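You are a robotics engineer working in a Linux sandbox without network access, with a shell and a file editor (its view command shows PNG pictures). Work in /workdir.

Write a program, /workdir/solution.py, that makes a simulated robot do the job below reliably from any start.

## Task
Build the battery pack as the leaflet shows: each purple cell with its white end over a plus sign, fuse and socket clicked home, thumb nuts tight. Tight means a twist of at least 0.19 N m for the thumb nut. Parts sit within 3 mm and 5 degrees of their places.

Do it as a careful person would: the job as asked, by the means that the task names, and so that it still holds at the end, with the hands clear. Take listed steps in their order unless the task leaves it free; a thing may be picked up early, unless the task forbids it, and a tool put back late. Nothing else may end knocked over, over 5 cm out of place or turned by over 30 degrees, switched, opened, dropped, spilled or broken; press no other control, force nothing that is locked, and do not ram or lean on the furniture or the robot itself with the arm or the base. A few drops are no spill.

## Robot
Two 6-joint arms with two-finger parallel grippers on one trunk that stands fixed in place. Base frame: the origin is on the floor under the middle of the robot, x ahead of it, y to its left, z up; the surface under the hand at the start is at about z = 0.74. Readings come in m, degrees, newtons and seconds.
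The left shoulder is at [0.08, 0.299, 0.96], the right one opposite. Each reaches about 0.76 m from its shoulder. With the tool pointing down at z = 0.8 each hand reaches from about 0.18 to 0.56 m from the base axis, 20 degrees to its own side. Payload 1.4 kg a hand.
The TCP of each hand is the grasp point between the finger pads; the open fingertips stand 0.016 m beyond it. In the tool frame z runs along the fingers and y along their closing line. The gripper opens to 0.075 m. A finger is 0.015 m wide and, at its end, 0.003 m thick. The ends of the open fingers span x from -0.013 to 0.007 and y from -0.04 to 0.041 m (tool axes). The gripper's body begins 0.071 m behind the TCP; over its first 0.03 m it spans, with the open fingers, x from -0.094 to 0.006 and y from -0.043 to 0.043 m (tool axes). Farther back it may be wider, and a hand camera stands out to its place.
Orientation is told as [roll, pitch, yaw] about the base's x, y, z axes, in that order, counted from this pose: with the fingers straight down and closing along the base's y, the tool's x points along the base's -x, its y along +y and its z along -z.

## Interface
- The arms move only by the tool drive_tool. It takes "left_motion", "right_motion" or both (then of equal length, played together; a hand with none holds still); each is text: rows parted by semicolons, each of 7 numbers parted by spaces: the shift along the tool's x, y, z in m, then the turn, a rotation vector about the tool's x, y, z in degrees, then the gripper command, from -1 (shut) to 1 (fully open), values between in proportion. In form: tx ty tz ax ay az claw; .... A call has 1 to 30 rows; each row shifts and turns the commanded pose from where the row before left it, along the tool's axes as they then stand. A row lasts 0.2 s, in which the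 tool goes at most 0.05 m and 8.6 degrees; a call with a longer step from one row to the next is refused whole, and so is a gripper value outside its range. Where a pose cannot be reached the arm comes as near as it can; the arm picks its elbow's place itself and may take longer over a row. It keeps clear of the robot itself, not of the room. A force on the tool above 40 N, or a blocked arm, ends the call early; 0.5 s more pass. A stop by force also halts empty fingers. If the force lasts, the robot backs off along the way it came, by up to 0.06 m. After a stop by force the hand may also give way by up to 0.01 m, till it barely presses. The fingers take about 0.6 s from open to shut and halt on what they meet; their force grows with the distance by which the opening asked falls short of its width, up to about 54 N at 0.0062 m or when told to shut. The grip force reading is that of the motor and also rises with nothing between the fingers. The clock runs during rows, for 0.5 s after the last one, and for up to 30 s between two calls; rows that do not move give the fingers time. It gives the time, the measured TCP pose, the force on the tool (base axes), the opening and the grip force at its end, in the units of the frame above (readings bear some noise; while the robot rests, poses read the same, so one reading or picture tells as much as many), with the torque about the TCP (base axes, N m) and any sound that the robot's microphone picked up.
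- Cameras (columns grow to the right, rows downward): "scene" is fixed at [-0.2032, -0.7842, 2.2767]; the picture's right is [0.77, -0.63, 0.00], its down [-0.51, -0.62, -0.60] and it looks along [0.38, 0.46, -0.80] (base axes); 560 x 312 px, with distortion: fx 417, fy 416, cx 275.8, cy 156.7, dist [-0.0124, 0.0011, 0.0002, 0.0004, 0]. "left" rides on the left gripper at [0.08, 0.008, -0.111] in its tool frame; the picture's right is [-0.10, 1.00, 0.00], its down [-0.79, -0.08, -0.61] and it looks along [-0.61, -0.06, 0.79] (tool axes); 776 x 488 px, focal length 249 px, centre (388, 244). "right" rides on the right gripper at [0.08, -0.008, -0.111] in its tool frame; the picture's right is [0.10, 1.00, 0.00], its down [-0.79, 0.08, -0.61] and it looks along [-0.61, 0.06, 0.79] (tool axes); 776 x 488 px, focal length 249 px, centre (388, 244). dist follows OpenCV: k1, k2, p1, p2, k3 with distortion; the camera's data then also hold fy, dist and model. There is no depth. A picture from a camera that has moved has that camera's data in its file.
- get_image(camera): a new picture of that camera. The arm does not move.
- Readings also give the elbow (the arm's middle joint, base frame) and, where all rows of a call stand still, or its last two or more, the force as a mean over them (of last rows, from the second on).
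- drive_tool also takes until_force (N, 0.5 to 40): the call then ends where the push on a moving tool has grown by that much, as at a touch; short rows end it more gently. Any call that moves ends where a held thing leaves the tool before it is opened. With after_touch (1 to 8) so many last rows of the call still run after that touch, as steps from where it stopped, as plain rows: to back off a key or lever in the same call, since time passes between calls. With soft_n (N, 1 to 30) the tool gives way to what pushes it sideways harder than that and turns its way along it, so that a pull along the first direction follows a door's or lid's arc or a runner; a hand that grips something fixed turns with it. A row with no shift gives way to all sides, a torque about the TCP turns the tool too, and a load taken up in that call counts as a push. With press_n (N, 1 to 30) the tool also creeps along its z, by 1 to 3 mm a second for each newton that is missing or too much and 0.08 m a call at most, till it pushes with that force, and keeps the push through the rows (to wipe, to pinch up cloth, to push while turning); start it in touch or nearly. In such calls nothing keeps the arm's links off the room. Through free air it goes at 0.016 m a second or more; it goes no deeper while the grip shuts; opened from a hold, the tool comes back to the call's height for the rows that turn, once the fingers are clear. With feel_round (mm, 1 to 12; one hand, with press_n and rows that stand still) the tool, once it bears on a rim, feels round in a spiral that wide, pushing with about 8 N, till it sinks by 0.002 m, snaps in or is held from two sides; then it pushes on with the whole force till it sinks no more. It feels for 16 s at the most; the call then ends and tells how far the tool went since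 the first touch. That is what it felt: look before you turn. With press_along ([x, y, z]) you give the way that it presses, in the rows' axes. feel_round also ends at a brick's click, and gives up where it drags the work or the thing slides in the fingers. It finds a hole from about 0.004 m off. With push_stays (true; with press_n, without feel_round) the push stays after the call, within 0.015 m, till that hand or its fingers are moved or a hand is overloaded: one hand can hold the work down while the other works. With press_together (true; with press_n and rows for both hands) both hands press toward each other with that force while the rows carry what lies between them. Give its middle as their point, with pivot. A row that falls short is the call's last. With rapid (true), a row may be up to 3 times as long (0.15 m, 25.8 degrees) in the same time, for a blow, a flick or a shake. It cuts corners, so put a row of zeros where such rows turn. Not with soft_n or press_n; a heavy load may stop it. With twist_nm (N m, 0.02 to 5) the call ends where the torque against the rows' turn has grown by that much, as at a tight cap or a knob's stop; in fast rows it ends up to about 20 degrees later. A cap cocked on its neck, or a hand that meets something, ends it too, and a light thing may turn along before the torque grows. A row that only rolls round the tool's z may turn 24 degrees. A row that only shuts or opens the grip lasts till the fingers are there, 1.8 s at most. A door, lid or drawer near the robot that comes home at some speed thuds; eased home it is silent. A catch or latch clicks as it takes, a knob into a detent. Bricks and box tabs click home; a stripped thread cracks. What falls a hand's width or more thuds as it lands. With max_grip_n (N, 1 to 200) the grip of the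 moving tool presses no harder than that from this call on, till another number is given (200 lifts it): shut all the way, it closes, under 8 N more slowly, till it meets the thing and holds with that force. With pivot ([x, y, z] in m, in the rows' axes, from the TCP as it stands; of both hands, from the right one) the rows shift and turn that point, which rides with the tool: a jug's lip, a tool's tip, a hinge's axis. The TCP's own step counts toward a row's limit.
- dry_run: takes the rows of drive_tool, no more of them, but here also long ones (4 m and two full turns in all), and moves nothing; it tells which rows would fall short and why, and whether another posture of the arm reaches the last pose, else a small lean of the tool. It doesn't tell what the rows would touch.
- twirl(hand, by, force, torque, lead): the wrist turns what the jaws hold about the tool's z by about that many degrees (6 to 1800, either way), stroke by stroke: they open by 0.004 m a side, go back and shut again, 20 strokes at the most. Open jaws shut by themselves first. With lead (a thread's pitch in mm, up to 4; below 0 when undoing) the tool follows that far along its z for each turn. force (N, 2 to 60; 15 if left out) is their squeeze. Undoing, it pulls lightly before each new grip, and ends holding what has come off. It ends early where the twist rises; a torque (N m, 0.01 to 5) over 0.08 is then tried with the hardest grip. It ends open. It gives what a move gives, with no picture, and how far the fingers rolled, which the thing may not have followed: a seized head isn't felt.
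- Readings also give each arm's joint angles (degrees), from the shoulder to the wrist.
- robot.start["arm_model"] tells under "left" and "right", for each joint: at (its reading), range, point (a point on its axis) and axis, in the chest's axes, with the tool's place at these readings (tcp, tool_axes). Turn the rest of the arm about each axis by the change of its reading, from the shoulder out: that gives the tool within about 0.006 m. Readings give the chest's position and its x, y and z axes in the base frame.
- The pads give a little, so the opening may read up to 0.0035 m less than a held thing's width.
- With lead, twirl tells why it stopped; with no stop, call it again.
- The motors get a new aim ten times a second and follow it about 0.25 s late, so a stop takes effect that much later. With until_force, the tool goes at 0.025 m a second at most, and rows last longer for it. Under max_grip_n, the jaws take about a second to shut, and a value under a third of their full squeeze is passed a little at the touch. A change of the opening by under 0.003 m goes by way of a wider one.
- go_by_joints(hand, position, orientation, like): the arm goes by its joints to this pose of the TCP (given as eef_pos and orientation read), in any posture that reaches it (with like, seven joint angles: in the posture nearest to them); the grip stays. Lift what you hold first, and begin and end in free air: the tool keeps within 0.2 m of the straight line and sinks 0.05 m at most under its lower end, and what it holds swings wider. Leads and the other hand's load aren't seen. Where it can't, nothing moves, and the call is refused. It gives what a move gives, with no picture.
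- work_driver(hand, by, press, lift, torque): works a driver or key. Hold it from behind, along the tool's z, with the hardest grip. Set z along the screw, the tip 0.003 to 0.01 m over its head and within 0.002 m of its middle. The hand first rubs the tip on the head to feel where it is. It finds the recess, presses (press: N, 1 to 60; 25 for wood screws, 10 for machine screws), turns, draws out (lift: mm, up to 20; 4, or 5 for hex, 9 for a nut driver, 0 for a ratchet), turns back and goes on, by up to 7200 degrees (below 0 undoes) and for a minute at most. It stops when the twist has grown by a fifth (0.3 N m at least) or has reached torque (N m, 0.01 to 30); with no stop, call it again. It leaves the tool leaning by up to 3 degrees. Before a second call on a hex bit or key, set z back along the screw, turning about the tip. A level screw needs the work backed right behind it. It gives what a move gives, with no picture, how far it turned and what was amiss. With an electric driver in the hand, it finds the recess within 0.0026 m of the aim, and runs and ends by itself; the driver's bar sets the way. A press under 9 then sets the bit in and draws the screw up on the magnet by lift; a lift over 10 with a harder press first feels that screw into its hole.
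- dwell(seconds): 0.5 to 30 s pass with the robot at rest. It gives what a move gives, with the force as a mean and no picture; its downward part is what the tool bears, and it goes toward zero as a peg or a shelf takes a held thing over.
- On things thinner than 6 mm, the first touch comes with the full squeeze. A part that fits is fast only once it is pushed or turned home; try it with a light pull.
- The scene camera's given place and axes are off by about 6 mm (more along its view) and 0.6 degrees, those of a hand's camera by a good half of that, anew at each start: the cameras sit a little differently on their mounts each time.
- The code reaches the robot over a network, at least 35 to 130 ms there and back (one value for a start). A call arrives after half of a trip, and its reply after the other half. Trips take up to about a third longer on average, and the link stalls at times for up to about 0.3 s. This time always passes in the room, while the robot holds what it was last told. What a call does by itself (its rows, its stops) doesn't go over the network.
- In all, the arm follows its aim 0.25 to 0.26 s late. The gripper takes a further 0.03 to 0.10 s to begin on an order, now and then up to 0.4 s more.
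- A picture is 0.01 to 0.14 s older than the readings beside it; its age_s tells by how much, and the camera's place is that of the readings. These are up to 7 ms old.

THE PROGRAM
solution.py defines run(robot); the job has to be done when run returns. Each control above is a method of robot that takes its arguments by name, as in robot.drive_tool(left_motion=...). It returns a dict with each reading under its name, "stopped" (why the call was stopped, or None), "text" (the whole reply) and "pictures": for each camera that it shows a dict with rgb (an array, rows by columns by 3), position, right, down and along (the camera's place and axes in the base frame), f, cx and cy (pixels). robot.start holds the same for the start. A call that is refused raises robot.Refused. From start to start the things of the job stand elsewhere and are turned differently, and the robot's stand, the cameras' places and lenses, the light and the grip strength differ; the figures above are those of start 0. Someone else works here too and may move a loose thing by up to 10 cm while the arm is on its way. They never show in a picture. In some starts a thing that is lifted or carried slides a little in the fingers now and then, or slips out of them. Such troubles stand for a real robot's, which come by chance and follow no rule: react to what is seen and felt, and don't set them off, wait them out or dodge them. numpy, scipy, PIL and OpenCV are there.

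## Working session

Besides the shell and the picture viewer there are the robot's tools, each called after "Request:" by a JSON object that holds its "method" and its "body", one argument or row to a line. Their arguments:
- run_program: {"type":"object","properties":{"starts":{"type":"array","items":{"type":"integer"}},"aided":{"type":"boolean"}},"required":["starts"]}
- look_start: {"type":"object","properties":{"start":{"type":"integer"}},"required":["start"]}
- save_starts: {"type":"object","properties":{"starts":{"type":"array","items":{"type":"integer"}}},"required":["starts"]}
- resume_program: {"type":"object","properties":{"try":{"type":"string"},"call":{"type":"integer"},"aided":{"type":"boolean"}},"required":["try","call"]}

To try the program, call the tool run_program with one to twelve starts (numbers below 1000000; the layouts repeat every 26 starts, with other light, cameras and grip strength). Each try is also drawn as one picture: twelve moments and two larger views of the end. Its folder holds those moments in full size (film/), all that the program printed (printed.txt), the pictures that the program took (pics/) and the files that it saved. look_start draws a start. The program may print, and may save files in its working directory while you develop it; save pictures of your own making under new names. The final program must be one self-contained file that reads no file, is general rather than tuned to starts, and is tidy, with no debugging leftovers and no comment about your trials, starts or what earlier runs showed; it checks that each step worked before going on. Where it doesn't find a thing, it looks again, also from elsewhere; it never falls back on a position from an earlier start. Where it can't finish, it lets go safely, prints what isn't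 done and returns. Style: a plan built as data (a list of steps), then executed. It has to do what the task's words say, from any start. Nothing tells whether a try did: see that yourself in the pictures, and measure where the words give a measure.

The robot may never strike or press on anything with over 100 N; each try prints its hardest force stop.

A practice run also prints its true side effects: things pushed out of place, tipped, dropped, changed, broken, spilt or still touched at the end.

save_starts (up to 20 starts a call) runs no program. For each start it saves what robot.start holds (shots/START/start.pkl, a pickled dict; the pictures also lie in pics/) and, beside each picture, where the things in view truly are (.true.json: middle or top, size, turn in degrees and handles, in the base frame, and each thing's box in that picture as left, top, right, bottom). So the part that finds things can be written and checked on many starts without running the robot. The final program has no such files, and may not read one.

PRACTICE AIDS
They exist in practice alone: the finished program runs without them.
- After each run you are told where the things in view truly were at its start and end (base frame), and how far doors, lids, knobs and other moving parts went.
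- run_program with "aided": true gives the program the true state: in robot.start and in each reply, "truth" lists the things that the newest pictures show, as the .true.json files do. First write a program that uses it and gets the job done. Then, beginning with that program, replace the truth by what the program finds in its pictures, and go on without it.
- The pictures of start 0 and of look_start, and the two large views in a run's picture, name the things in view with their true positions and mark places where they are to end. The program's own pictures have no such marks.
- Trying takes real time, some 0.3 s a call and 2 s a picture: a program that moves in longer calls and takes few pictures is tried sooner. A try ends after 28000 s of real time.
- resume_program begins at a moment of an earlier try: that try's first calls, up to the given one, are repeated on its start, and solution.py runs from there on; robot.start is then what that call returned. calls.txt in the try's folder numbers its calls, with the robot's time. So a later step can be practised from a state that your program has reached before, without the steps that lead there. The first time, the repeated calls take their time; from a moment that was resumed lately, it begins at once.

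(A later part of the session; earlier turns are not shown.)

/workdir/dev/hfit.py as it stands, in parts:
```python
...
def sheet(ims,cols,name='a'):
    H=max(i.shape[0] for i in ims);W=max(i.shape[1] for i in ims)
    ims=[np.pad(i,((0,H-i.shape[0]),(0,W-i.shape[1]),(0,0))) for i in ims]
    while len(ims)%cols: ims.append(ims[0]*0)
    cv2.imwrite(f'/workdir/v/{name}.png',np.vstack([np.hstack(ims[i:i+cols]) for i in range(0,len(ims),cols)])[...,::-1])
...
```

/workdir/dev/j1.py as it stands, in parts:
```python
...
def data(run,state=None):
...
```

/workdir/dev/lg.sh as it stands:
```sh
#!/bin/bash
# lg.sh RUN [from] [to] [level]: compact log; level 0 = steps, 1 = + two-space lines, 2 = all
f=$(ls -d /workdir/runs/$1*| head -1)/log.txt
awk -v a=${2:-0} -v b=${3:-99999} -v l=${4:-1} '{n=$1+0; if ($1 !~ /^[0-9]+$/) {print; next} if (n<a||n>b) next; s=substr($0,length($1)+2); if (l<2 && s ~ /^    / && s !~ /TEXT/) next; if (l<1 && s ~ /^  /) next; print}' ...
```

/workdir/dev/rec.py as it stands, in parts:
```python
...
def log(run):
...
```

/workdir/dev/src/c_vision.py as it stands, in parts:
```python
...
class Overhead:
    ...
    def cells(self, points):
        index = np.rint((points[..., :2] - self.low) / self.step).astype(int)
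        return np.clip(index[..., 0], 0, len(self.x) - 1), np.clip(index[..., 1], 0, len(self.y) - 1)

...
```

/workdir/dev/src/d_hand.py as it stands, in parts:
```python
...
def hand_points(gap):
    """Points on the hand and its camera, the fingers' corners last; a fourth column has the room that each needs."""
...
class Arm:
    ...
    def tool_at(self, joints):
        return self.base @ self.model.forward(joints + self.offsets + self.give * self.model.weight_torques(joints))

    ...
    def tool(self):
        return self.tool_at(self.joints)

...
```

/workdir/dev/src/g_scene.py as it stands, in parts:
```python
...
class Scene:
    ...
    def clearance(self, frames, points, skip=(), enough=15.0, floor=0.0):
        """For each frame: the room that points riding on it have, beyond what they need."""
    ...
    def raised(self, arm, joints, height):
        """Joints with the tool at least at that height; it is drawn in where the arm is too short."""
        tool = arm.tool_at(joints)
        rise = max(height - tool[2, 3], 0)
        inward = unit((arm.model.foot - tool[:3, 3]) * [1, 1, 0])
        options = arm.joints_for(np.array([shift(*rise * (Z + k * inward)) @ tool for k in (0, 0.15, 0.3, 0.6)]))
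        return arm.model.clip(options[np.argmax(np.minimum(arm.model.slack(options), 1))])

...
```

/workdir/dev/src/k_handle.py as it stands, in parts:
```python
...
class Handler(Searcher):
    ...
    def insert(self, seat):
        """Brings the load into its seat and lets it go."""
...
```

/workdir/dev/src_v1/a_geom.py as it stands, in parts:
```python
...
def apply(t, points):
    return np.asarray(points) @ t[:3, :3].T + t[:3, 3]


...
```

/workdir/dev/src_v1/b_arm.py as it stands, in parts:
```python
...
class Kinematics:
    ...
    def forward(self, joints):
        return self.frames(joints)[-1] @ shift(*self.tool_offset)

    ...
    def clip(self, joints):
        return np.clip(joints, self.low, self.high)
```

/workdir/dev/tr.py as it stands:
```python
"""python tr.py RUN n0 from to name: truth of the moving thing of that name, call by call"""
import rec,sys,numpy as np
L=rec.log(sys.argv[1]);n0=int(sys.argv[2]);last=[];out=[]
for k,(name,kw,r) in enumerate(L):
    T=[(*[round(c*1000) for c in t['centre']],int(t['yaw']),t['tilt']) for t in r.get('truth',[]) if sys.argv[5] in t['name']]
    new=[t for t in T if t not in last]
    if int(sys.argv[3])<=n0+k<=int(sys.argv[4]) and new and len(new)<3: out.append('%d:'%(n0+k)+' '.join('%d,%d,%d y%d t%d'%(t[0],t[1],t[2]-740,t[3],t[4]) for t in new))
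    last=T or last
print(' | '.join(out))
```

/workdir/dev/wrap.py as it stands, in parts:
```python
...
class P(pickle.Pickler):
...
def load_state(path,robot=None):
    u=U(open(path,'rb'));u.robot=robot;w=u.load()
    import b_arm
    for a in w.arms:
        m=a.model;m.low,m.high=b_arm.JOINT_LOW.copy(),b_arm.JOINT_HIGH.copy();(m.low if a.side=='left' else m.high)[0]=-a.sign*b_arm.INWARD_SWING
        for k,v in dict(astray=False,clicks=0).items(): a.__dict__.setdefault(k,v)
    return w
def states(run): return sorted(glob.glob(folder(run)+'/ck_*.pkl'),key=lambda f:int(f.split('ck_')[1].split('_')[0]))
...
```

Request:
{"method": "run_program", "body": {
  "starts": [3,5,6,7,8,9],
  "aided": true
}}

```text
start 3: the program ran to its end; ended at 273 s after 139 calls; force stops 0; side effects: none; picture: runs/029_start3/film.png
truly, at the start (base frame, m): battery cell middle [0.376, 0.351, 0.753], turned -87.0 degrees; battery cell middle [0.378, 0.309, 0.753], turned -87.0 degrees; battery cell middle [0.381, 0.267, 0.753], turned -87.0 degrees; battery cell middle [0.416, 0.195, 0.753], turned 7.0 degrees; battery cell middle [0.242, 0.368, 0.753], turned 55.0 degrees; battery cell middle [0.299, 0.305, 0.753], turned -87.0 degrees; battery cell middle [0.301, 0.263, 0.753], turned -87.0 degrees; battery cell middle [0.303, 0.221, 0.753], turned -87.0 degrees; contact plate middle [0.508, 0.275, 0.761], turned -92.0 degrees; contact plate middle [0.552, 0.274, 0.761], turned -92.0 degrees; control board middle [0.319, -0.403, 0.764], turned 111.0 degrees; hold-down bar middle [0.308, -0.349, 0.747], turned -78.0 degrees; pack lid middle [0.308, -0.058, 0.759], turned -79.0 degrees; fuse middle [0.465, -0.318, 0.75], turned -116.0 degrees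; output socket middle [0.496, -0.38, 0.762], turned 0.0 degrees; thumb nut middle [0.437, -0.226, 0.747], turned -175.0 degrees
truly, at the end (base frame, m): battery cell middle [0.376, 0.351, 0.753], turned -87.0 degrees; battery cell middle [0.378, 0.309, 0.753], turned -87.0 degrees; battery cell middle [0.381, 0.267, 0.753], turned -87.0 degrees; battery cell middle [0.416, 0.195, 0.753], turned 7.0 degrees; battery cell middle [0.242, 0.368, 0.753], turned 55.0 degrees; battery cell middle [0.303, 0.221, 0.753], turned -87.0 degrees; contact plate middle [0.508, 0.275, 0.761], turned -92.0 degrees; contact plate middle [0.504, 0.008, 0.766], turned 90.0 degrees; control board middle [0.319, -0.403, 0.764], turned 111.0 degrees; hold-down bar middle [0.308, -0.349, 0.747], turned -78.0 degrees; pack lid middle [0.308, -0.058, 0.759], turned -79.0 degrees; fuse middle [0.465, -0.318, 0.75], turned -116.0 degrees; output socket middle [0.496, -0.38, 0.762], turned 0.0 degrees; thumb nut middle [0.437, -0.226, 0.747], turned -175.0 degrees; thumb nut middle [0.61, -0.372, 0.747], turned -141.0 degrees; thumb nut middle [0.544, -0.414, 0.751], turned 25.0 degrees
blue plate: there is no free way for the left arm
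red plate: there is no free way for the left arm
red plate: there is no free way for the left arm
red plate: there is no free way for the left arm
STUCK the red plate could not be put in
rm.follow(self.scene.way(arm, joints, points, skip), 36):
                      ~~~~~~~~~~~~~~^^^^^^^^^^^^^^^^^^^^^^^^^^^
  File "/workdir/dev/src/g_scene.py", line 123, in way
    raise Trouble("there is no free way for the %s arm" % arm.side)
g_scene.Trouble: there is no free way for the left arm

start 5: the program ran to its end; ended at 713 s after 354 calls; force stops 0; side effects: pack cell on the floor; picture: runs/029_start5/film.png
truly, at the start (base frame, m): battery cell middle [0.321, 0.379, 0.753], turned -82.0 degrees; battery cell middle [0.326, 0.338, 0.753], turned -82.0 degrees; battery cell middle [0.332, 0.296, 0.753], turned -82.0 degrees; battery cell middle [0.335, 0.096, 0.749], turned -163.0 degrees; battery cell middle [0.238, 0.393, 0.753], turned -19.0 degrees; battery cell middle [0.247, 0.326, 0.753], turned -82.0 degrees; battery cell middle [0.253, 0.285, 0.753], turned -82.0 degrees; battery cell middle [0.259, 0.243, 0.753], turned -82.0 degrees; contact plate middle [0.488, 0.329, 0.761], turned -95.0 degrees; contact plate middle [0.532, 0.325, 0.761], turned -95.0 degrees; control board middle [0.176, -0.157, 0.75], turned 80.0 degrees; hold-down bar middle [0.252, -0.315, 0.747], turned -98.0 degrees; pack lid middle [0.258, 0.017, 0.759], turned -90.0 degrees; fuse middle [0.438, -0.271, 0.75], turned -15.0 degrees; output socket middle [0.456, -0.392, 0.762], turned -22.0 degrees; thumb nut middle [0.396, -0.184, 0.748], turned 125.0 degrees
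truly, at the end (base frame, m): battery cell middle [0.32, 0.376, 0.753], turned -83.0 degrees; battery cell middle [0.418, 0.001, 0.759], turned 90.0 degrees; battery cell middle [0.417, -0.02, 0.759], turned 90.0 degrees; battery cell middle [0.417, 0.133, 0.759], turned -90.0 degrees; battery cell middle [0.247, 0.324, 0.753], turned -83.0 degrees; battery cell middle [0.252, 0.282, 0.753], turned -83.0 degrees; battery cell middle [0.419, 0.112, 0.759], turned -89.0 degrees; contact plate middle [0.382, 0.056, 0.766], turned 90.0 degrees; contact plate middle [0.454, 0.056, 0.766], turned -90.0 degrees; control board middle [0.176, -0.157, 0.75], turned 80.0 degrees; hold-down bar middle [0.252, -0.315, 0.747], turned -98.0 degrees; pack lid middle [0.258, 0.017, 0.759], turned -90.0 degrees; fuse middle [0.438, -0.271, 0.75], turned -15.0 degrees; output socket middle [0.456, -0.392, 0.762], turned -22.0 degrees; thumb nut middle [0.396, -0.184, 0.748], turned 125.0 degrees; thumb nut middle [0.373, -0.267, 0.753], turned 90.0 degrees
blue plate: the blue plate is not where it was
cell 8: the left arm was stopped on its way: out of reach
done

start 6: the program crashed; ended at 109 s after 73 calls; force stops 0; side effects: none; picture: runs/029_start6/film.png
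truly, at the start (base frame, m): battery cell middle [0.373, 0.435, 0.753], turned -90.0 degrees; battery cell middle [0.373, 0.393, 0.753], turned -90.0 degrees; battery cell middle [0.373, 0.351, 0.753], turned -90.0 degrees; battery cell middle [0.412, 0.264, 0.749], turned 94.0 degrees; battery cell middle [0.291, 0.459, 0.753], turned 32.0 degrees; battery cell middle [0.293, 0.393, 0.753], turned -90.0 degrees; battery cell middle [0.293, 0.351, 0.753], turned -90.0 degrees; battery cell middle [0.235, 0.258, 0.749], turned 117.0 degrees; contact plate middle [0.519, 0.361, 0.761], turned -72.0 degrees; contact plate middle [0.561, 0.375, 0.761], turned -72.0 degrees; control board middle [0.337, -0.162, 0.762], turned 49.0 degrees; hold-down bar middle [0.32, -0.202, 0.747], turned 90.0 degrees; pack lid middle [0.346, 0.073, 0.759], turned -83.0 degrees; fuse middle [0.495, -0.239, 0.75], turned -38.0 degrees; output socket middle [0.634, -0.359, 0.756], turned -55.0 degrees; thumb nut middle [0.546, -0.3, 0.753], turned -165.0 degrees
truly, at the end (base frame, m): battery cell middle [0.412, 0.264, 0.749], turned 94.0 degrees; battery cell middle [0.291, 0.459, 0.753], turned 32.0 degrees; battery cell middle [0.293, 0.393, 0.753], turned -90.0 degrees; battery cell middle [0.293, 0.351, 0.753], turned -90.0 degrees; battery cell middle [0.235, 0.258, 0.749], turned 117.0 degrees; contact plate middle [0.519, 0.361, 0.761], turned -72.0 degrees; contact plate middle [0.561, 0.375, 0.761], turned -72.0 degrees; control board middle [0.337, -0.162, 0.762], turned 49.0 degrees; hold-down bar middle [0.32, -0.202, 0.747], turned 90.0 degrees; pack lid middle [0.346, 0.073, 0.759], turned -83.0 degrees; fuse middle [0.495, -0.239, 0.75], turned -38.0 degrees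; output socket middle [0.634, -0.359, 0.756], turned -55.0 degrees; thumb nut middle [0.546, -0.3, 0.753], turned -165.0 degrees; thumb nut middle [0.615, -0.433, 0.747], turned -169.0 degrees; thumb nut middle [0.377, -0.349, 0.747], turned -125.0 degrees; thumb nut middle [0.422, -0.221, 0.753], turned -148.0 degrees
Traceback (most recent call last):
  File "solution.py", line 3, in run
    def run(robot): main.run(robot,last=6,tries=3)
                    ~~~~~~~~^^^^^^^^^^^^^^^^^^^^^^
  File "/workdir/dev/main.py", line 28, in run
    w=start(robot);R=w.arms[0].robot
  File "/workdir/dev/main.py", line 18, in start
    if not path: w=Assembler(robot);w.plus=w.survey();w.views=None;log('plus',w.plus);return w
                                           ~~~~~~~~^^
  File "/workdir/dev/src/i_survey.py", line 96, in survey
    views, mounts, sightings = zip(*map(self.first_look, self.arms))
                               ~~~^^^^^^^^^^^^^^^^^^^^^^^^^^^^^^^^^^
  File "/workdir/dev/src/i_survey.py", line 79, in first_look
    raise Trouble("the housing was not found")
g_scene.Trouble: the housing was not found

start 7: the program ran to its end; ended at 604 s after 303 calls; force stops 0; side effects: none; picture: runs/029_start7/film.png
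truly, at the start (base frame, m): battery cell middle [0.408, 0.227, 0.753], turned 89.0 degrees; battery cell middle [0.382, 0.186, 0.753], turned -92.0 degrees; battery cell middle [0.38, 0.144, 0.753], turned -92.0 degrees; battery cell middle [0.379, 0.102, 0.753], turned -92.0 degrees; battery cell middle [0.214, 0.241, 0.749], turned -167.0 degrees; battery cell middle [0.302, 0.188, 0.753], turned -92.0 degrees; battery cell middle [0.3, 0.146, 0.753], turned -92.0 degrees; battery cell middle [0.299, 0.104, 0.753], turned -92.0 degrees; contact plate middle [0.493, 0.174, 0.761], turned -100.0 degrees; contact plate middle [0.537, 0.167, 0.761], turned -100.0 degrees; control board middle [0.575, -0.526, 0.75], turned 125.0 degrees; hold-down bar middle [0.274, -0.416, 0.747], turned 81.0 degrees; pack lid middle [0.332, -0.112, 0.759], turned -90.0 degrees; fuse middle [0.475, -0.486, 0.75], turned 95.0 degrees; output socket middle [0.61, -0.609, 0.756], turned -57.0 degrees; thumb nut middle [0.44, -0.316, 0.748], turned 19.0 degrees
truly, at the end (base frame, m): battery cell middle [0.47, -0.148, 0.759], turned 90.0 degrees; battery cell middle [0.382, 0.186, 0.753], turned -92.0 degrees; battery cell middle [0.469, -0.17, 0.759], turned 90.0 degrees; battery cell middle [0.467, -0.016, 0.759], turned -90.0 degrees; battery cell middle [0.214, 0.241, 0.749], turned -167.0 degrees; battery cell middle [0.468, -0.037, 0.759], turned -90.0 degrees; contact plate middle [0.432, -0.093, 0.766], turned -90.0 degrees; contact plate middle [0.505, -0.093, 0.766], turned -90.0 degrees; control board middle [0.575, -0.526, 0.75], turned 125.0 degrees; hold-down bar middle [0.274, -0.416, 0.747], turned 81.0 degrees; pack lid middle [0.332, -0.112, 0.759], turned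 -90.0 degrees; fuse middle [0.475, -0.486, 0.75], turned 95.0 degrees; output socket middle [0.61, -0.609, 0.756], turned -57.0 degrees; thumb nut middle [0.44, -0.316, 0.748], turned 19.0 degrees; thumb nut middle [0.447, -0.399, 0.753], turned -78.0 degrees; thumb nut middle [0.421, -0.486, 0.753], turned 89.0 degrees
cell 1: the fingers did not get hold of the cell
done

start 8: the program ran to its end; ended at 320 s after 139 calls; force stops 0; side effects: none; picture: runs/029_start8/film.png
truly, at the start (base frame, m): battery cell middle [0.385, 0.192, 0.753], turned -85.0 degrees; battery cell middle [0.389, 0.15, 0.753], turned -85.0 degrees; battery cell middle [0.393, 0.109, 0.753], turned -85.0 degrees; battery cell middle [0.397, 0.067, 0.753], turned -85.0 degrees; battery cell middle [0.26, 0.208, 0.753], turned 48.0 degrees; battery cell middle [0.309, 0.143, 0.753], turned -85.0 degrees; battery cell middle [0.313, 0.101, 0.753], turned -85.0 degrees; battery cell middle [0.317, 0.059, 0.753], turned -85.0 degrees; contact plate middle [0.496, 0.102, 0.761], turned -96.0 degrees; contact plate middle [0.54, 0.098, 0.761], turned -96.0 degrees; control board middle [0.562, -0.246, 0.75], turned 167.0 degrees; hold-down bar middle [0.339, -0.543, 0.747], turned 82.0 degrees; pack lid middle [0.328, -0.224, 0.759], turned -96.0 degrees; fuse middle [0.486, -0.482, 0.75], turned -95.0 degrees; output socket middle [0.621, -0.573, 0.756], turned -166.0 degrees; thumb nut middle [0.44, -0.607, 0.751], turned 38.0 degrees
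truly, at the end (base frame, m): battery cell middle [0.385, 0.192, 0.753], turned -85.0 degrees; battery cell middle [0.389, 0.15, 0.753], turned -85.0 degrees; battery cell middle [0.393, 0.109, 0.753], turned -85.0 degrees; battery cell middle [0.397, 0.067, 0.753], turned -85.0 degrees; battery cell middle [0.26, 0.208, 0.753], turned 48.0 degrees; battery cell middle [0.309, 0.143, 0.753], turned -85.0 degrees; battery cell middle [0.313, 0.101, 0.753], turned -85.0 degrees; battery cell middle [0.317, 0.059, 0.753], turned -85.0 degrees; contact plate middle [0.496, 0.102, 0.761], turned -96.0 degrees; contact plate middle [0.54, 0.098, 0.761], turned -96.0 degrees; control board middle [0.562, -0.246, 0.75], turned 167.0 degrees; hold-down bar middle [0.339, -0.543, 0.747], turned 82.0 degrees; pack lid middle [0.328, -0.224, 0.759], turned -96.0 degrees; fuse middle [0.486, -0.482, 0.75], turned -95.0 degrees; output socket middle [0.621, -0.573, 0.756], turned -166.0 degrees; thumb nut middle [0.44, -0.607, 0.751], turned 38.0 degrees
blue plate: the blue plate is not where it was
blue plate: the blue plate is not where it was
blue plate: the blue plate is not where it was
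STUCK the blue plate could not be put in
done

start 9: the program ran to its end; ended at 530 s after 278 calls; force stops 0; side effects: none; picture: runs/029_start9/film.png
truly, at the start (base frame, m): battery cell middle [0.465, 0.317, 0.753], turned -12.0 degrees; battery cell middle [0.44, 0.248, 0.753], turned -92.0 degrees; battery cell middle [0.438, 0.206, 0.753], turned -92.0 degrees; battery cell middle [0.427, 0.065, 0.749], turned -149.0 degrees; battery cell middle [0.284, 0.3, 0.749], turned 179.0 degrees; battery cell middle [0.36, 0.251, 0.753], turned -92.0 degrees; battery cell middle [0.358, 0.209, 0.753], turned -92.0 degrees; battery cell middle [0.357, 0.167, 0.753], turned -92.0 degrees; contact plate middle [0.546, 0.211, 0.761], turned -86.0 degrees; contact plate middle [0.59, 0.214, 0.761], turned -86.0 degrees; control board middle [0.348, -0.452, 0.759], turned 93.0 degrees; hold-down bar middle [0.323, -0.389, 0.747], turned 93.0 degrees; pack lid middle [0.327, -0.071, 0.759], turned -84.0 degrees; fuse middle [0.533, -0.381, 0.75], turned -12.0 degrees; output socket middle [0.556, -0.43, 0.762], turned -5.0 degrees; thumb nut middle [0.438, -0.252, 0.747], turned -70.0 degrees
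truly, at the end (base frame, m): battery cell middle [0.519, -0.099, 0.759], turned 90.0 degrees; battery cell middle [0.518, 0.011, 0.759], turned -90.0 degrees; battery cell middle [0.518, 0.034, 0.759], turned -90.0 degrees; battery cell middle [0.284, 0.3, 0.749], turned 179.0 degrees; battery cell middle [0.359, 0.212, 0.753], turned -92.0 degrees; battery cell middle [0.519, -0.12, 0.759], turned 90.0 degrees; contact plate middle [0.482, -0.044, 0.766], turned -90.0 degrees; contact plate middle [0.554, -0.044, 0.766], turned -90.0 degrees; control board middle [0.348, -0.452, 0.759], turned 93.0 degrees; hold-down bar middle [0.323, -0.389, 0.747], turned 93.0 degrees; pack lid middle [0.327, -0.071, 0.759], turned -84.0 degrees; fuse middle [0.533, -0.381, 0.75], turned -12.0 degrees; output socket middle [0.556, -0.43, 0.762], turned -5.0 degrees; thumb nut middle [0.438, -0.252, 0.747], turned -70.0 degrees; thumb nut middle [0.473, -0.367, 0.753], turned 90.0 degrees; thumb nut middle [0.439, -0.144, 0.747], turned 126.0 degrees
done
```

```bash
cd /workdir/dev; ./lg.sh 029_start5 86 400 1 | grep -v "line-up" | head -70;  python tr.py 029_start5 0 200 354 cell | cut -c1-2500
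```

```text
86 H [412.1 19.3 2 ] 0.45 [(20, 1.18, 0.74), (18, 0.95, 0.79)]
86 found 24 hou0.00 mat0.74 tra0.54 lid0.80 bar0.78 nut0.93 nut0.89 soc0.88 fus0.88 nut0.86 cel0.82 nut0.81 cel0.75 cel0.75 cel0.73 cel0.71 red0.70 cel0.68 cel0.65 boa0.65 blu0.63 cel0.60 ra
86 marks [[0.8100000023841858, 0.9300000071525574, 0.0, 0.0, 0.9599999785423279, 0.949999988079071, 0.009999999776482582, 0.0], [0.07999999821186066, 0.09000000357627869, 0.9200000166893005,
86 plus [1 1 -1 -1 1 1 -1 -1]
86 ===== blue plate t 172 cpu 36
92 match blue plate 0.63 -> [0.63] [-1.6 0 -0.5 0 1.1 -0.2]
92 plan first 0.03 last 0.77 direct 0.77
92 move blue plate [522 330 21] left w 5.20 open 19.20 skew 0 cost 0.00 joints [8 55 56 67 0 -76] direct
95 TROUBLE the blue plate is not where it was
105 match blue plate 0.31 -> [0.59] [1.2 0.8 0.3 2.7 0 -179 ]
111 match blue plate 0.59 -> [0.54, 0.53, 0.2, 0.32, 0.5, 0.34, 0.3] [-0.8 -1 0 -0.1 0.8 -0.1]
111 plan first 0.37 last 0.77 direct 1.30
111 move blue plate [523 330 21] left w 5.20 open 19.20 skew 0 cost 0.37 joints [-6 50 64 63 0 90] direct
134 inserted 5.29 4.00 [1.6 -1 -0.2 -0.9 0.7 0.1]
137 seat 0.41 miss 0.82 0.13 [0.4 0.3 0.1 0 0 0.2]
143 match blue plate 0.54 -> [0.58] [-0.1 3.6 -1.6 1.1 -1.8 0.4]
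143 seat 0.58 miss 3.59 2.49 [1.5 2.6 2.2 0.1 -1 0.4]
143 truth (([455., 58., 26]), -90.0, 0) seat [448.2 60.1 25.6]
143 ===== red plate t 260 cpu 43
149 match red plate 0.70 -> [0.71] [-0.4 1.2 0.7 0 0.3 -0.2]
149 plan first 0.03 last 0.77 direct 0.77
149 move red plate [480 336 22] left w 5.20 open 19.20 skew 0 cost 0.00 joints [10 45 75 58 0 -75] direct
169 inserted 1.86 2.00 [1.1 -1.5 -0.5 -0.2 -0.1 -0.1]
172 seat 0.43 miss 0.65 0.81 [0.4 -0.2 0.7 0.1 -0.7 0 ]
178 match red plate 0.71 -> [0.61] [0.8 2.6 0 0.1 -0.6 0.1]
178 seat 0.61 miss 2.50 1.82 [1.9 1.1 1.5 -0.2 -0.8 0.1]
178 truth (([383., 57., 26]), 90.0, 0) seat [375.4 59.5 25.6]
178 ===== cell 1 t 310 cpu 46
184 match cell 0.75 -> [0.06, 0.1, 0.04, 0.09, 0.08] [-14.5 53.4 2.5 -5.4 1.2 -60.9]
194 match cell 0.10 -> [0.76] [2.7 77.6 1.1 0 0 -0.8]
200 match cell 0.76 -> [0.72] [0.1 -0.6 -1.6 0 0 -0.1]
200 plan first 0.09 last 3.68 direct 3.80
200 move cell [331 176 9] left w 18.40 open 32.40 skew 0 cost 0.12 joints [-28 26 113 33 6 45] direct
221 inserted 9.11 8.50 [-1.3 2.8 0.3 0 -0.5 0.7]
224 seat 0.70 miss 1.10 1.86 [-0.1 -0.5 -1.9 0 0 0.9]
224 truth (([417., 133., 19]), -90.0, 45) seat [411.2 137.5 18.8]
224 ===== cell 8 t 395 cpu 54
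229 TEXT out of reach | ["left hand out of reach, approached as far as the arm can: row 10 (row 10: the arm would meet the robot's body; short by 0.003 m and 5.0 degrees)"]
229 TROUBLE the left arm was stopped on its way: out of reach
236 match cell 0.68 -> [0.64, 0.84] [2.3 -0.3 -2 0 0 0.1]
236 plan first 0.12 last 3.66 direct inf
236 relay 7.89 then left 0.26
236 move cell [323 299 13] left w 18.40 open 32.40 skew 0.00 cost 0.19 joints [0 21 120 29 -1 -8] [400 265 9]
250 plan first 0.00 last 3.66 direct 3.66
250 move cell [400 265 9] left w 18.40 open 32.40 skew 0 cost 0.00 joints [1 32 104 42 0 -92] direct
268 inserted 10.01 8.50 [0.3 -0.8 1.5 0 0.1 0 ]
271 seat 0.81 miss 0.66 2.06 [0 0.4 -2.1 0 0 0.5]
271 truth (([418., -19., 19]), 90.0, 0) seat [412.4 -18 18.8]
271 ===== cell 2 t 467 cpu 64
271 plan first 0.79 last 2.69 direct 3.25
271 move cell [252 246 13] left w 18.40 open 32.40 skew 0.00 cost 0.08 joints [-11 21 124 40 3 -19] direct
289 inserted 8.90 8.00 [-0.3 -2 0.7 -0.1 -0.2 0.2]
292 seat 0.64 miss 5.29 12.65 [0.8 -1.3 3 -0.1 16.4 1.9]
299 match cell 0.84 -> [0.69, 0.69, 0.69, 0.08, 0.12, 0.09] [0.5 0.5 -10.2 -7.8 0.1 0.4]
299 seat 0.69 miss 1.89 1.50 [0.2 -1.5 -1.5 0 0 0.6]
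299 truth (([419., 112., 19]), -90.0, 4) seat [411.4 115.3 18.8]
299 ===== cell 7 t 511 cpu 71
305 match cell 0.65 -> [0.72] [1.2 -2.3 -2.3 0 0 -0.3]
305 plan first 0.26 last 2.69 direct inf
305 relay 6.92 then left 0.23
305 move cell [317 341 13] left w 18.40 open 32.40 skew 0.00 cost 0.26 joints [9 21 121 29 0 0] [415 260 9]
311 match cell 0.75 -> [0.68, 0.73] [1.9 -0.4 -0.8 0 0 -0.2]
311 plan first 0.11 last 2.69 direct inf
311 relay 6.86 then left 0.24
311 move cell [319 341 13] left w 18.40 open 32.40 skew 0.00 cost 0.19 joints [8 21 120 29 0 0] [415 265 9]
320 TEXT None | ['heard: thud']
325 plan first 0.00 last 2.69 direct 2.72
325 move cell [415 265 9] left w 18.40 open 32.40 skew 0 cost 0.03 joints [3 39 93 48 7 -70] direct
343 inserted 10.23 10.00 [0.9 -0.9 0 0 -0.5 0.1]
346 seat 0.52 miss 1.52 2.08 [-0.5 0.4 0.9 0 2.1 1.4]
207:337,173,9 y-163 t35 | 208:337,173,39 y-163 t35 | 209:415,128,80 y-84 t30 | 210:415,129,63 y-84 t30 | 211:414,129,63 y-84 t30 | 212:413,130,77 y-84 t29 | 213:413,130,64 y-84 t29 | 215:412,131,56 y-84 t29 | 216:412,131,50 y-84 t29 | 217:421,130,50 y-84 t29 | 218:417,134,49 y-88 t27 | 219:417,136,44 y-81 t32 | 220:418,133,30 y-81 t32 | 222:417,133,19 y-90 t45 | 245:407,264,55 y-177 t1 | 246:407,263,41 y-177 t1 | 248:408,264,10 y-178 t1 | 249:408,264,9 y-178 t0 | 257:409,264,9 y-178 t1 | 258:409,265,38 y-178 t1 | 259:421,-16,79 y89 t14 | 260:421,-16,64 y89 t14 | 262:423,-17,56 y89 t14 | 263:422,-16,49 y89 t14 | 264:416,-15,49 y88 t14 | 265:416,-18,45 y90 t8 418,133,19 y-90 t45 | 266:417,-17,37 y90 t8 | 267:418,-17,30 y90 t8 | 269:418,-19,19 y90 t0 418,134,19 y-90 t45 | 278:258,242,13 y-83 t2 | 279:259,242,42 y-82 t2 | 280:424,112,77 y-89 t13 | 281:424,112,62 y-89 t13 | 283:424,112,55 y-89 t13 | 284:424,112,49 y-89 t13 | 285:416,114,48 y-89 t13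 | 286:416,111,43 y-90 t7 | 287:417,111,35 y-90 t6 | 288:419,111,26 y-90 t6 | 290:418,135,19 y-90 t45 419,112,19 y-90 t4 | 318:321,378,13 y-82 t1 | 320:423,265,57 y163 t4 151,528,-731 y-46 t160 | 321:423,264,40 y163 t4 | 323:422,264,10 y162 t3 | 324:422,264,9 y162 t0 | 332:422,264,9 y162 t1 | 333:423,264,37 y162 t0 | 334:421,3,80 y89 t13 | 335:422,3,63 y89 t14 | 337:422,3,55 y88 t14 | 338:423,3,49 y88 t14 | 339:416,5,48 y88 t15 | 340:416,1,44 y90 t9 | 341:417,2,35 y90 t8 | 342:418,2,29 y90 t8
```

```bash
cd /workdir/dev; ./lg.sh 029_start3 80 400 1 | head -30; ./lg.sh 029_start8 80 400 2 | head -40
```

```text
87 H [462.1 -29.9 2 ] 0.44 [(18, 1.15, 0.7), (18, 1.2, 0.77)]
87 found 24 hou0.00 mat0.79 tra0.42 lid0.77 bar0.58 fus0.92 nut0.90 cel0.81 cel0.79 nut0.79 cel0.77 soc0.76 nut0.76 cel0.75 cel0.74 cel0.69 cel0.67 red0.67 boa0.64 cel0.63 blu0.63 nut0.52 ra
87 marks [[0.8199999928474426, 0.9300000071525574, 0.0, 0.0, 0.9800000190734863, 0.9700000286102295, 0.0, 0.05000000074505806], [0.0, 0.17000000178813934, 0.9200000166893005, 0.8299999833106
87 plus [1 1 -1 -1 1 1 -1 -1]
87 ===== blue plate t 158 cpu 37
94 match blue plate 0.63 -> [0.72] [-1.1 -0.1 0.6 -0.2 0.2 -0.1]
94 plan first 0.03 last 1.01 direct 1.07
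94 move blue plate [543 280 22] left w 5.20 open 19.20 skew 0 cost 0.03 joints [-4 56 51 69 -7 -91] direct
102 TROUBLE there is no free way for the left arm
109 plan first 0.37 last 1.01 direct 1.37
109 move blue plate [455 255 16] left w 5.20 open 19.20 skew 0 cost 0.26 joints [-11 40 82 57 -14 -97] direct
121 line-up 1.54 1.41 release [0 0 2 0 0 -0] 13.20
130 inserted 3.23 2.00 [0.1 1.8 0.7 0.3 0.5 -0.2]
133 seat 0.50 miss 0.45 0.01 [0.2 0.1 0 0 0 -0.2]
139 match blue plate 0.72 -> [0.67] [-0.4 -0.8 -1.2 -0.2 -1.5 0 ]
139 seat 0.67 miss 1.24 1.79 [-0.3 1 1.5 0.2 -0.9 -0.1]
139 truth (([504., 8., 26]), 90.0, 0) seat [498.2 10.8 25.6]
139 ===== red plate t 244 cpu 43
139 TROUBLE there is no free way for the left arm
139 TROUBLE there is no free way for the left arm
139 TROUBLE there is no free way for the left arm
139 STUCK the red plate could not be put in
139 Traceback (most recent call last):
 File "/workdir/dev/main.py", line 42, in run
 w.park();print('done')
 ~~~~~~^^
 File "/workdir/dev/src/i_survey.py", line 49, in park
 self.go(arm, arm.joints_for(tool_pose((230, 470 * arm.sign, 230), 40 * arm.sign)))
 ~~~~~~~^^^^^^^^^^^^^^^^^^^^^^^^^^^^^^^^^^^^^^^^^^^^^^^^^^^^^^^^^^^^^^^^^^^^^^^^^^^
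 File "/workdir/dev/src/i_survey.py", line 43, in go
86 H [469.8 -187.5 2 ] -0.44 [(16, 1.09, 0.77), (17, 1.02, 0.71)]
86 found 24 hou0.00 mat0.68 lid0.80 bar0.70 nut0.88 cel0.84 fus0.82 cel0.82 cel0.80 cel0.79 nut0.79 cel0.79 cel0.79 nut0.78 cel0.77 red0.69 cel0.68 soc0.63 boa0.62 blu0.61 nut0.53 tra0.81 ra
86 marks [[0.8899999856948853, 0.949999988079071, 0.0, 0.0, 0.9300000071525574, 0.9399999976158142, 0.0, 0.05000000074505806], [0.33000001311302185, 0.05999999865889549, 0.8500000238418579, 
86 plus [1 1 -1 -1 1 1 -1 -1]
86 ===== blue plate t 180 cpu 46
92 match blue plate 0.61 -> [0.7] [0.4 -0.6 1.2 0.1 -1.1 0.1]
92 plan first 0.05 last 0.77 direct 2.63
92 move blue plate [544 94 22] right w 5.20 open 19.20 skew 0 cost 0.94 joints [32 71 27 54 -29 -44] direct
96 hover 0.29 212 [-0.6 -0.9 -1.1 0.1 0.2 -0.4]
96 TROUBLE the blue plate is not where it was
107 match blue plate 0.29 -> [0.82] [0 0.3 -1.2 -0.2 -0.1 0 ]
113 match blue plate 0.82 -> [0.67] [0.7 1.3 0.8 -0.6 -0.3 0.2]
113 plan first 0.38 last 0.77 direct 3.24
113 move blue plate [544 96 22] right w 5.20 open 19.20 skew 0 cost 0.46 joints [30 67 33 60 -24 -49] direct
117 hover 0.28 204 [-0.9 -1.2 -0.8 0.1 0.2 -0.5]
117 TROUBLE the blue plate is not where it was
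128 match blue plate 0.28 -> [0.83] [-0.8 -1.1 -0.7 0.6 0.3 -0.2]
134 match blue plate 0.83 -> [0.65] [0.7 0.4 1.5 0 -0.4 0.1]
134 plan first 0.41 last 0.77 direct 3.17
134 move blue plate [544 95 23] right w 5.20 open 19.20 skew 0 cost 1.48 joints [33 71 27 54 -29 -44] direct
138 hover 0.30 207 [-2.8 -0.1 -1.2 0.2 0.4 -0.2]
138 TROUBLE the blue plate is not where it was
138 STUCK the blue plate could not be put in
139 ===== end t 284 cpu 54
139 mem 198
```

```bash
cd /workdir/dev; python - <<'E'
import rec
L=rec.log('029_start5');last=None
for n,(name,kw,r) in enumerate(L):
    T=sorted((*[round(c*1000) for c in t['centre']],int(t['yaw'])) for t in r.get('truth',[]) if 'cell' in t['name'] and t['centre'][1]>.3)
    if n>220 and n<323 and T!=last: print(n,name[:5],T,[round(c*1000) for c in r.get('left_eef_pos',[])],r.get('left_orientation'),r.get('left_finger_gap'))
    last=T
E
./lg.sh 029_start5 305 321 2; python - <<'E'
import cv2,glob,numpy as np,sys
sys.path.insert(0,'/workdir/dev')
F=[f for f in sorted(glob.glob('/workdir/runs/029_start5/dbg/*.jpg')) if 300<int(f.split('/')[-1][:4])<320][-4:]+[f for f in sorted(glob.glob('/workdir/runs/029_start5/dbg/*.jpg')) if int(f.split('/')[-1][:4])==95]+sorted(glob.glob('/workdir/runs/029_start8/dbg/0096*.jpg'))+sorted(glob.glob('/workdir/runs/029_start8/dbg/0117*.jpg'))+sorted(glob.glob('/workdir/runs/029_start8/dbg/0092*.jpg'))[:1]
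from hfit import sheet
sheet([cv2.imread(f)[...,::-1] for f in F],4)
E
```

```text
244 drive [(238, 393, 753, -19), (247, 326, 753, -82), (321, 378, 753, -82), (326, 337, 753, -82)] [333, 296, 794] [-0.5, -9.9, 8.3] 0.0164
319 drive [(188, 411, 749, -22), (247, 324, 753, -83), (320, 376, 753, -83), (326, 337, 783, -83)] [327, 338, 794] [-0.2, -9.9, 7.2] 0.0168
320 drive [(151, 528, 9, -46), (247, 324, 753, -83), (320, 376, 753, -83)] [422, 261, 807] [2.0, -7.3, -107.4] 0.0168
305 match cell 0.65 -> [0.72] [1.2 -2.3 -2.3 0 0 -0.3]
305 plan first 0.26 last 2.69 direct inf
305 relay 6.92 then left 0.23
305 move cell [317 341 13] left w 18.40 open 32.40 skew 0.00 cost 0.26 joints [9 21 121 29 0 0] [415 260 9]
311 match cell 0.75 -> [0.68, 0.73] [1.9 -0.4 -0.8 0 0 -0.2]
311 plan first 0.11 last 2.69 direct inf
311 relay 6.86 then left 0.24
311 move cell [319 341 13] left w 18.40 open 32.40 skew 0.00 cost 0.19 joints [8 21 120 29 0 0] [415 265 9]
314 hover 0.82 104 [-0.1 -0.1 -1.8 0 0 -0.4]
316 settle 0.80 0.22
317 down [0.6 -1.2 -0.1 -0.1 0 -0.4] [0.8 0.5 1.1]
318 gap 20.80 of 18.40
320 TEXT None | ['heard: thud']
```

View /workdir/v/a.png

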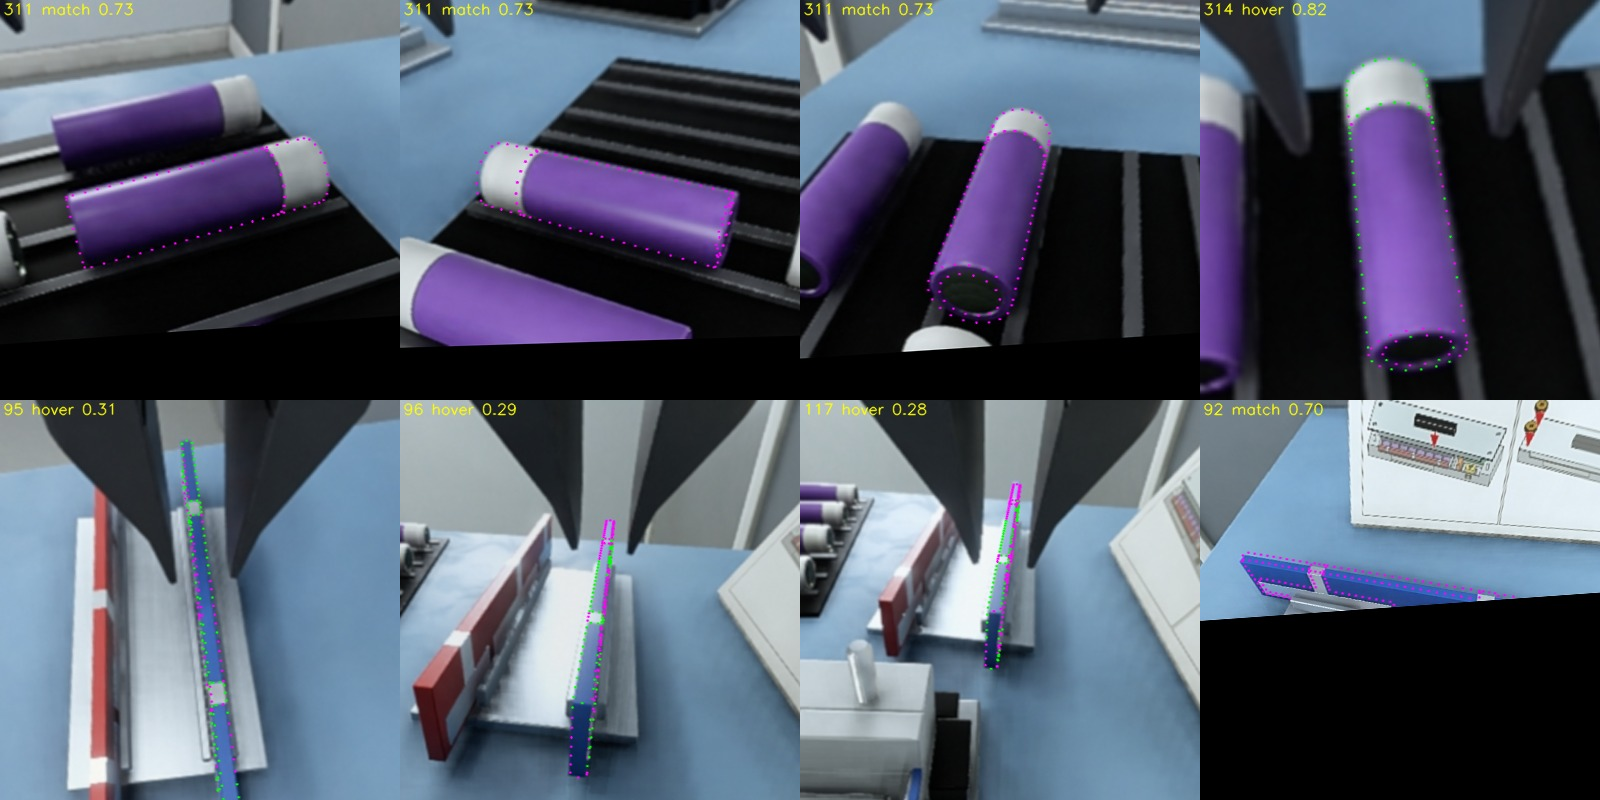

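```bash
cd /workdir/dev; export OMP_NUM_THREADS=1 OPENBLAS_NUM_THREADS=1; cat > /tmp/d1.py <<'E'
from wrap import *
from l_job import *
import rec,j1
w=load_state(states('029_start3')[-1]);a=w.arms[0];S=w.scene
print('goal',a.goal,a.tool[:3,3],a.tool[:3,2].round(2))
for h in (0,55,100,145,220):
    j=S.raised(a,a.goal,h);T=a.tool_at(j);P=apply(T,hand_points(75)[:,:3]);hh=S.heights[S.area.cells(P)];i=(P[:,2]-hh).argmin()
    print(h,T[:3,3],S.clearance(T,hand_points(75),floor=30),P[i],hh[i])
im=cv2.applyColorMap(np.clip(S.heights*.8,0,255).astype(np.uint8),cv2.COLORMAP_JET)[::-1,::-1]
for t in S.things:
    c=S.area.cells(t.place);im[len(S.area.x)-1-c[0],len(S.area.y)-1-c[1]]=255
im=cv2.resize(im,None,fx=4,fy=4,interpolation=cv2.INTER_NEAREST)
sc=cv2.resize(cv2.imread('/workdir/runs/029_start3/pics/000_scene.png'),(1016,566))
cv2.imwrite('/workdir/v/a.png',np.vstack([im,sc[:,:im.shape[1]]]))
D=j1.data('029_start5');K,R=D['left']
for r in R:
    if r[0] in(227,228): print(r[0]+1,r[1][[0,4,8,9,10,-1]].round(),K.forward(r[1][9])[:3,3],r[2])
E
PYTHONPATH=. python /tmp/d1.py
```

```text
Traceback (most recent call last):
  File "/tmp/d1.py", line 1, in <module>
    from wrap import *
  File "/workdir/dev/wrap.py", line 5, in <module>
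    import numpy as np,cv2
ModuleNotFoundError: No module named 'cv2'
```

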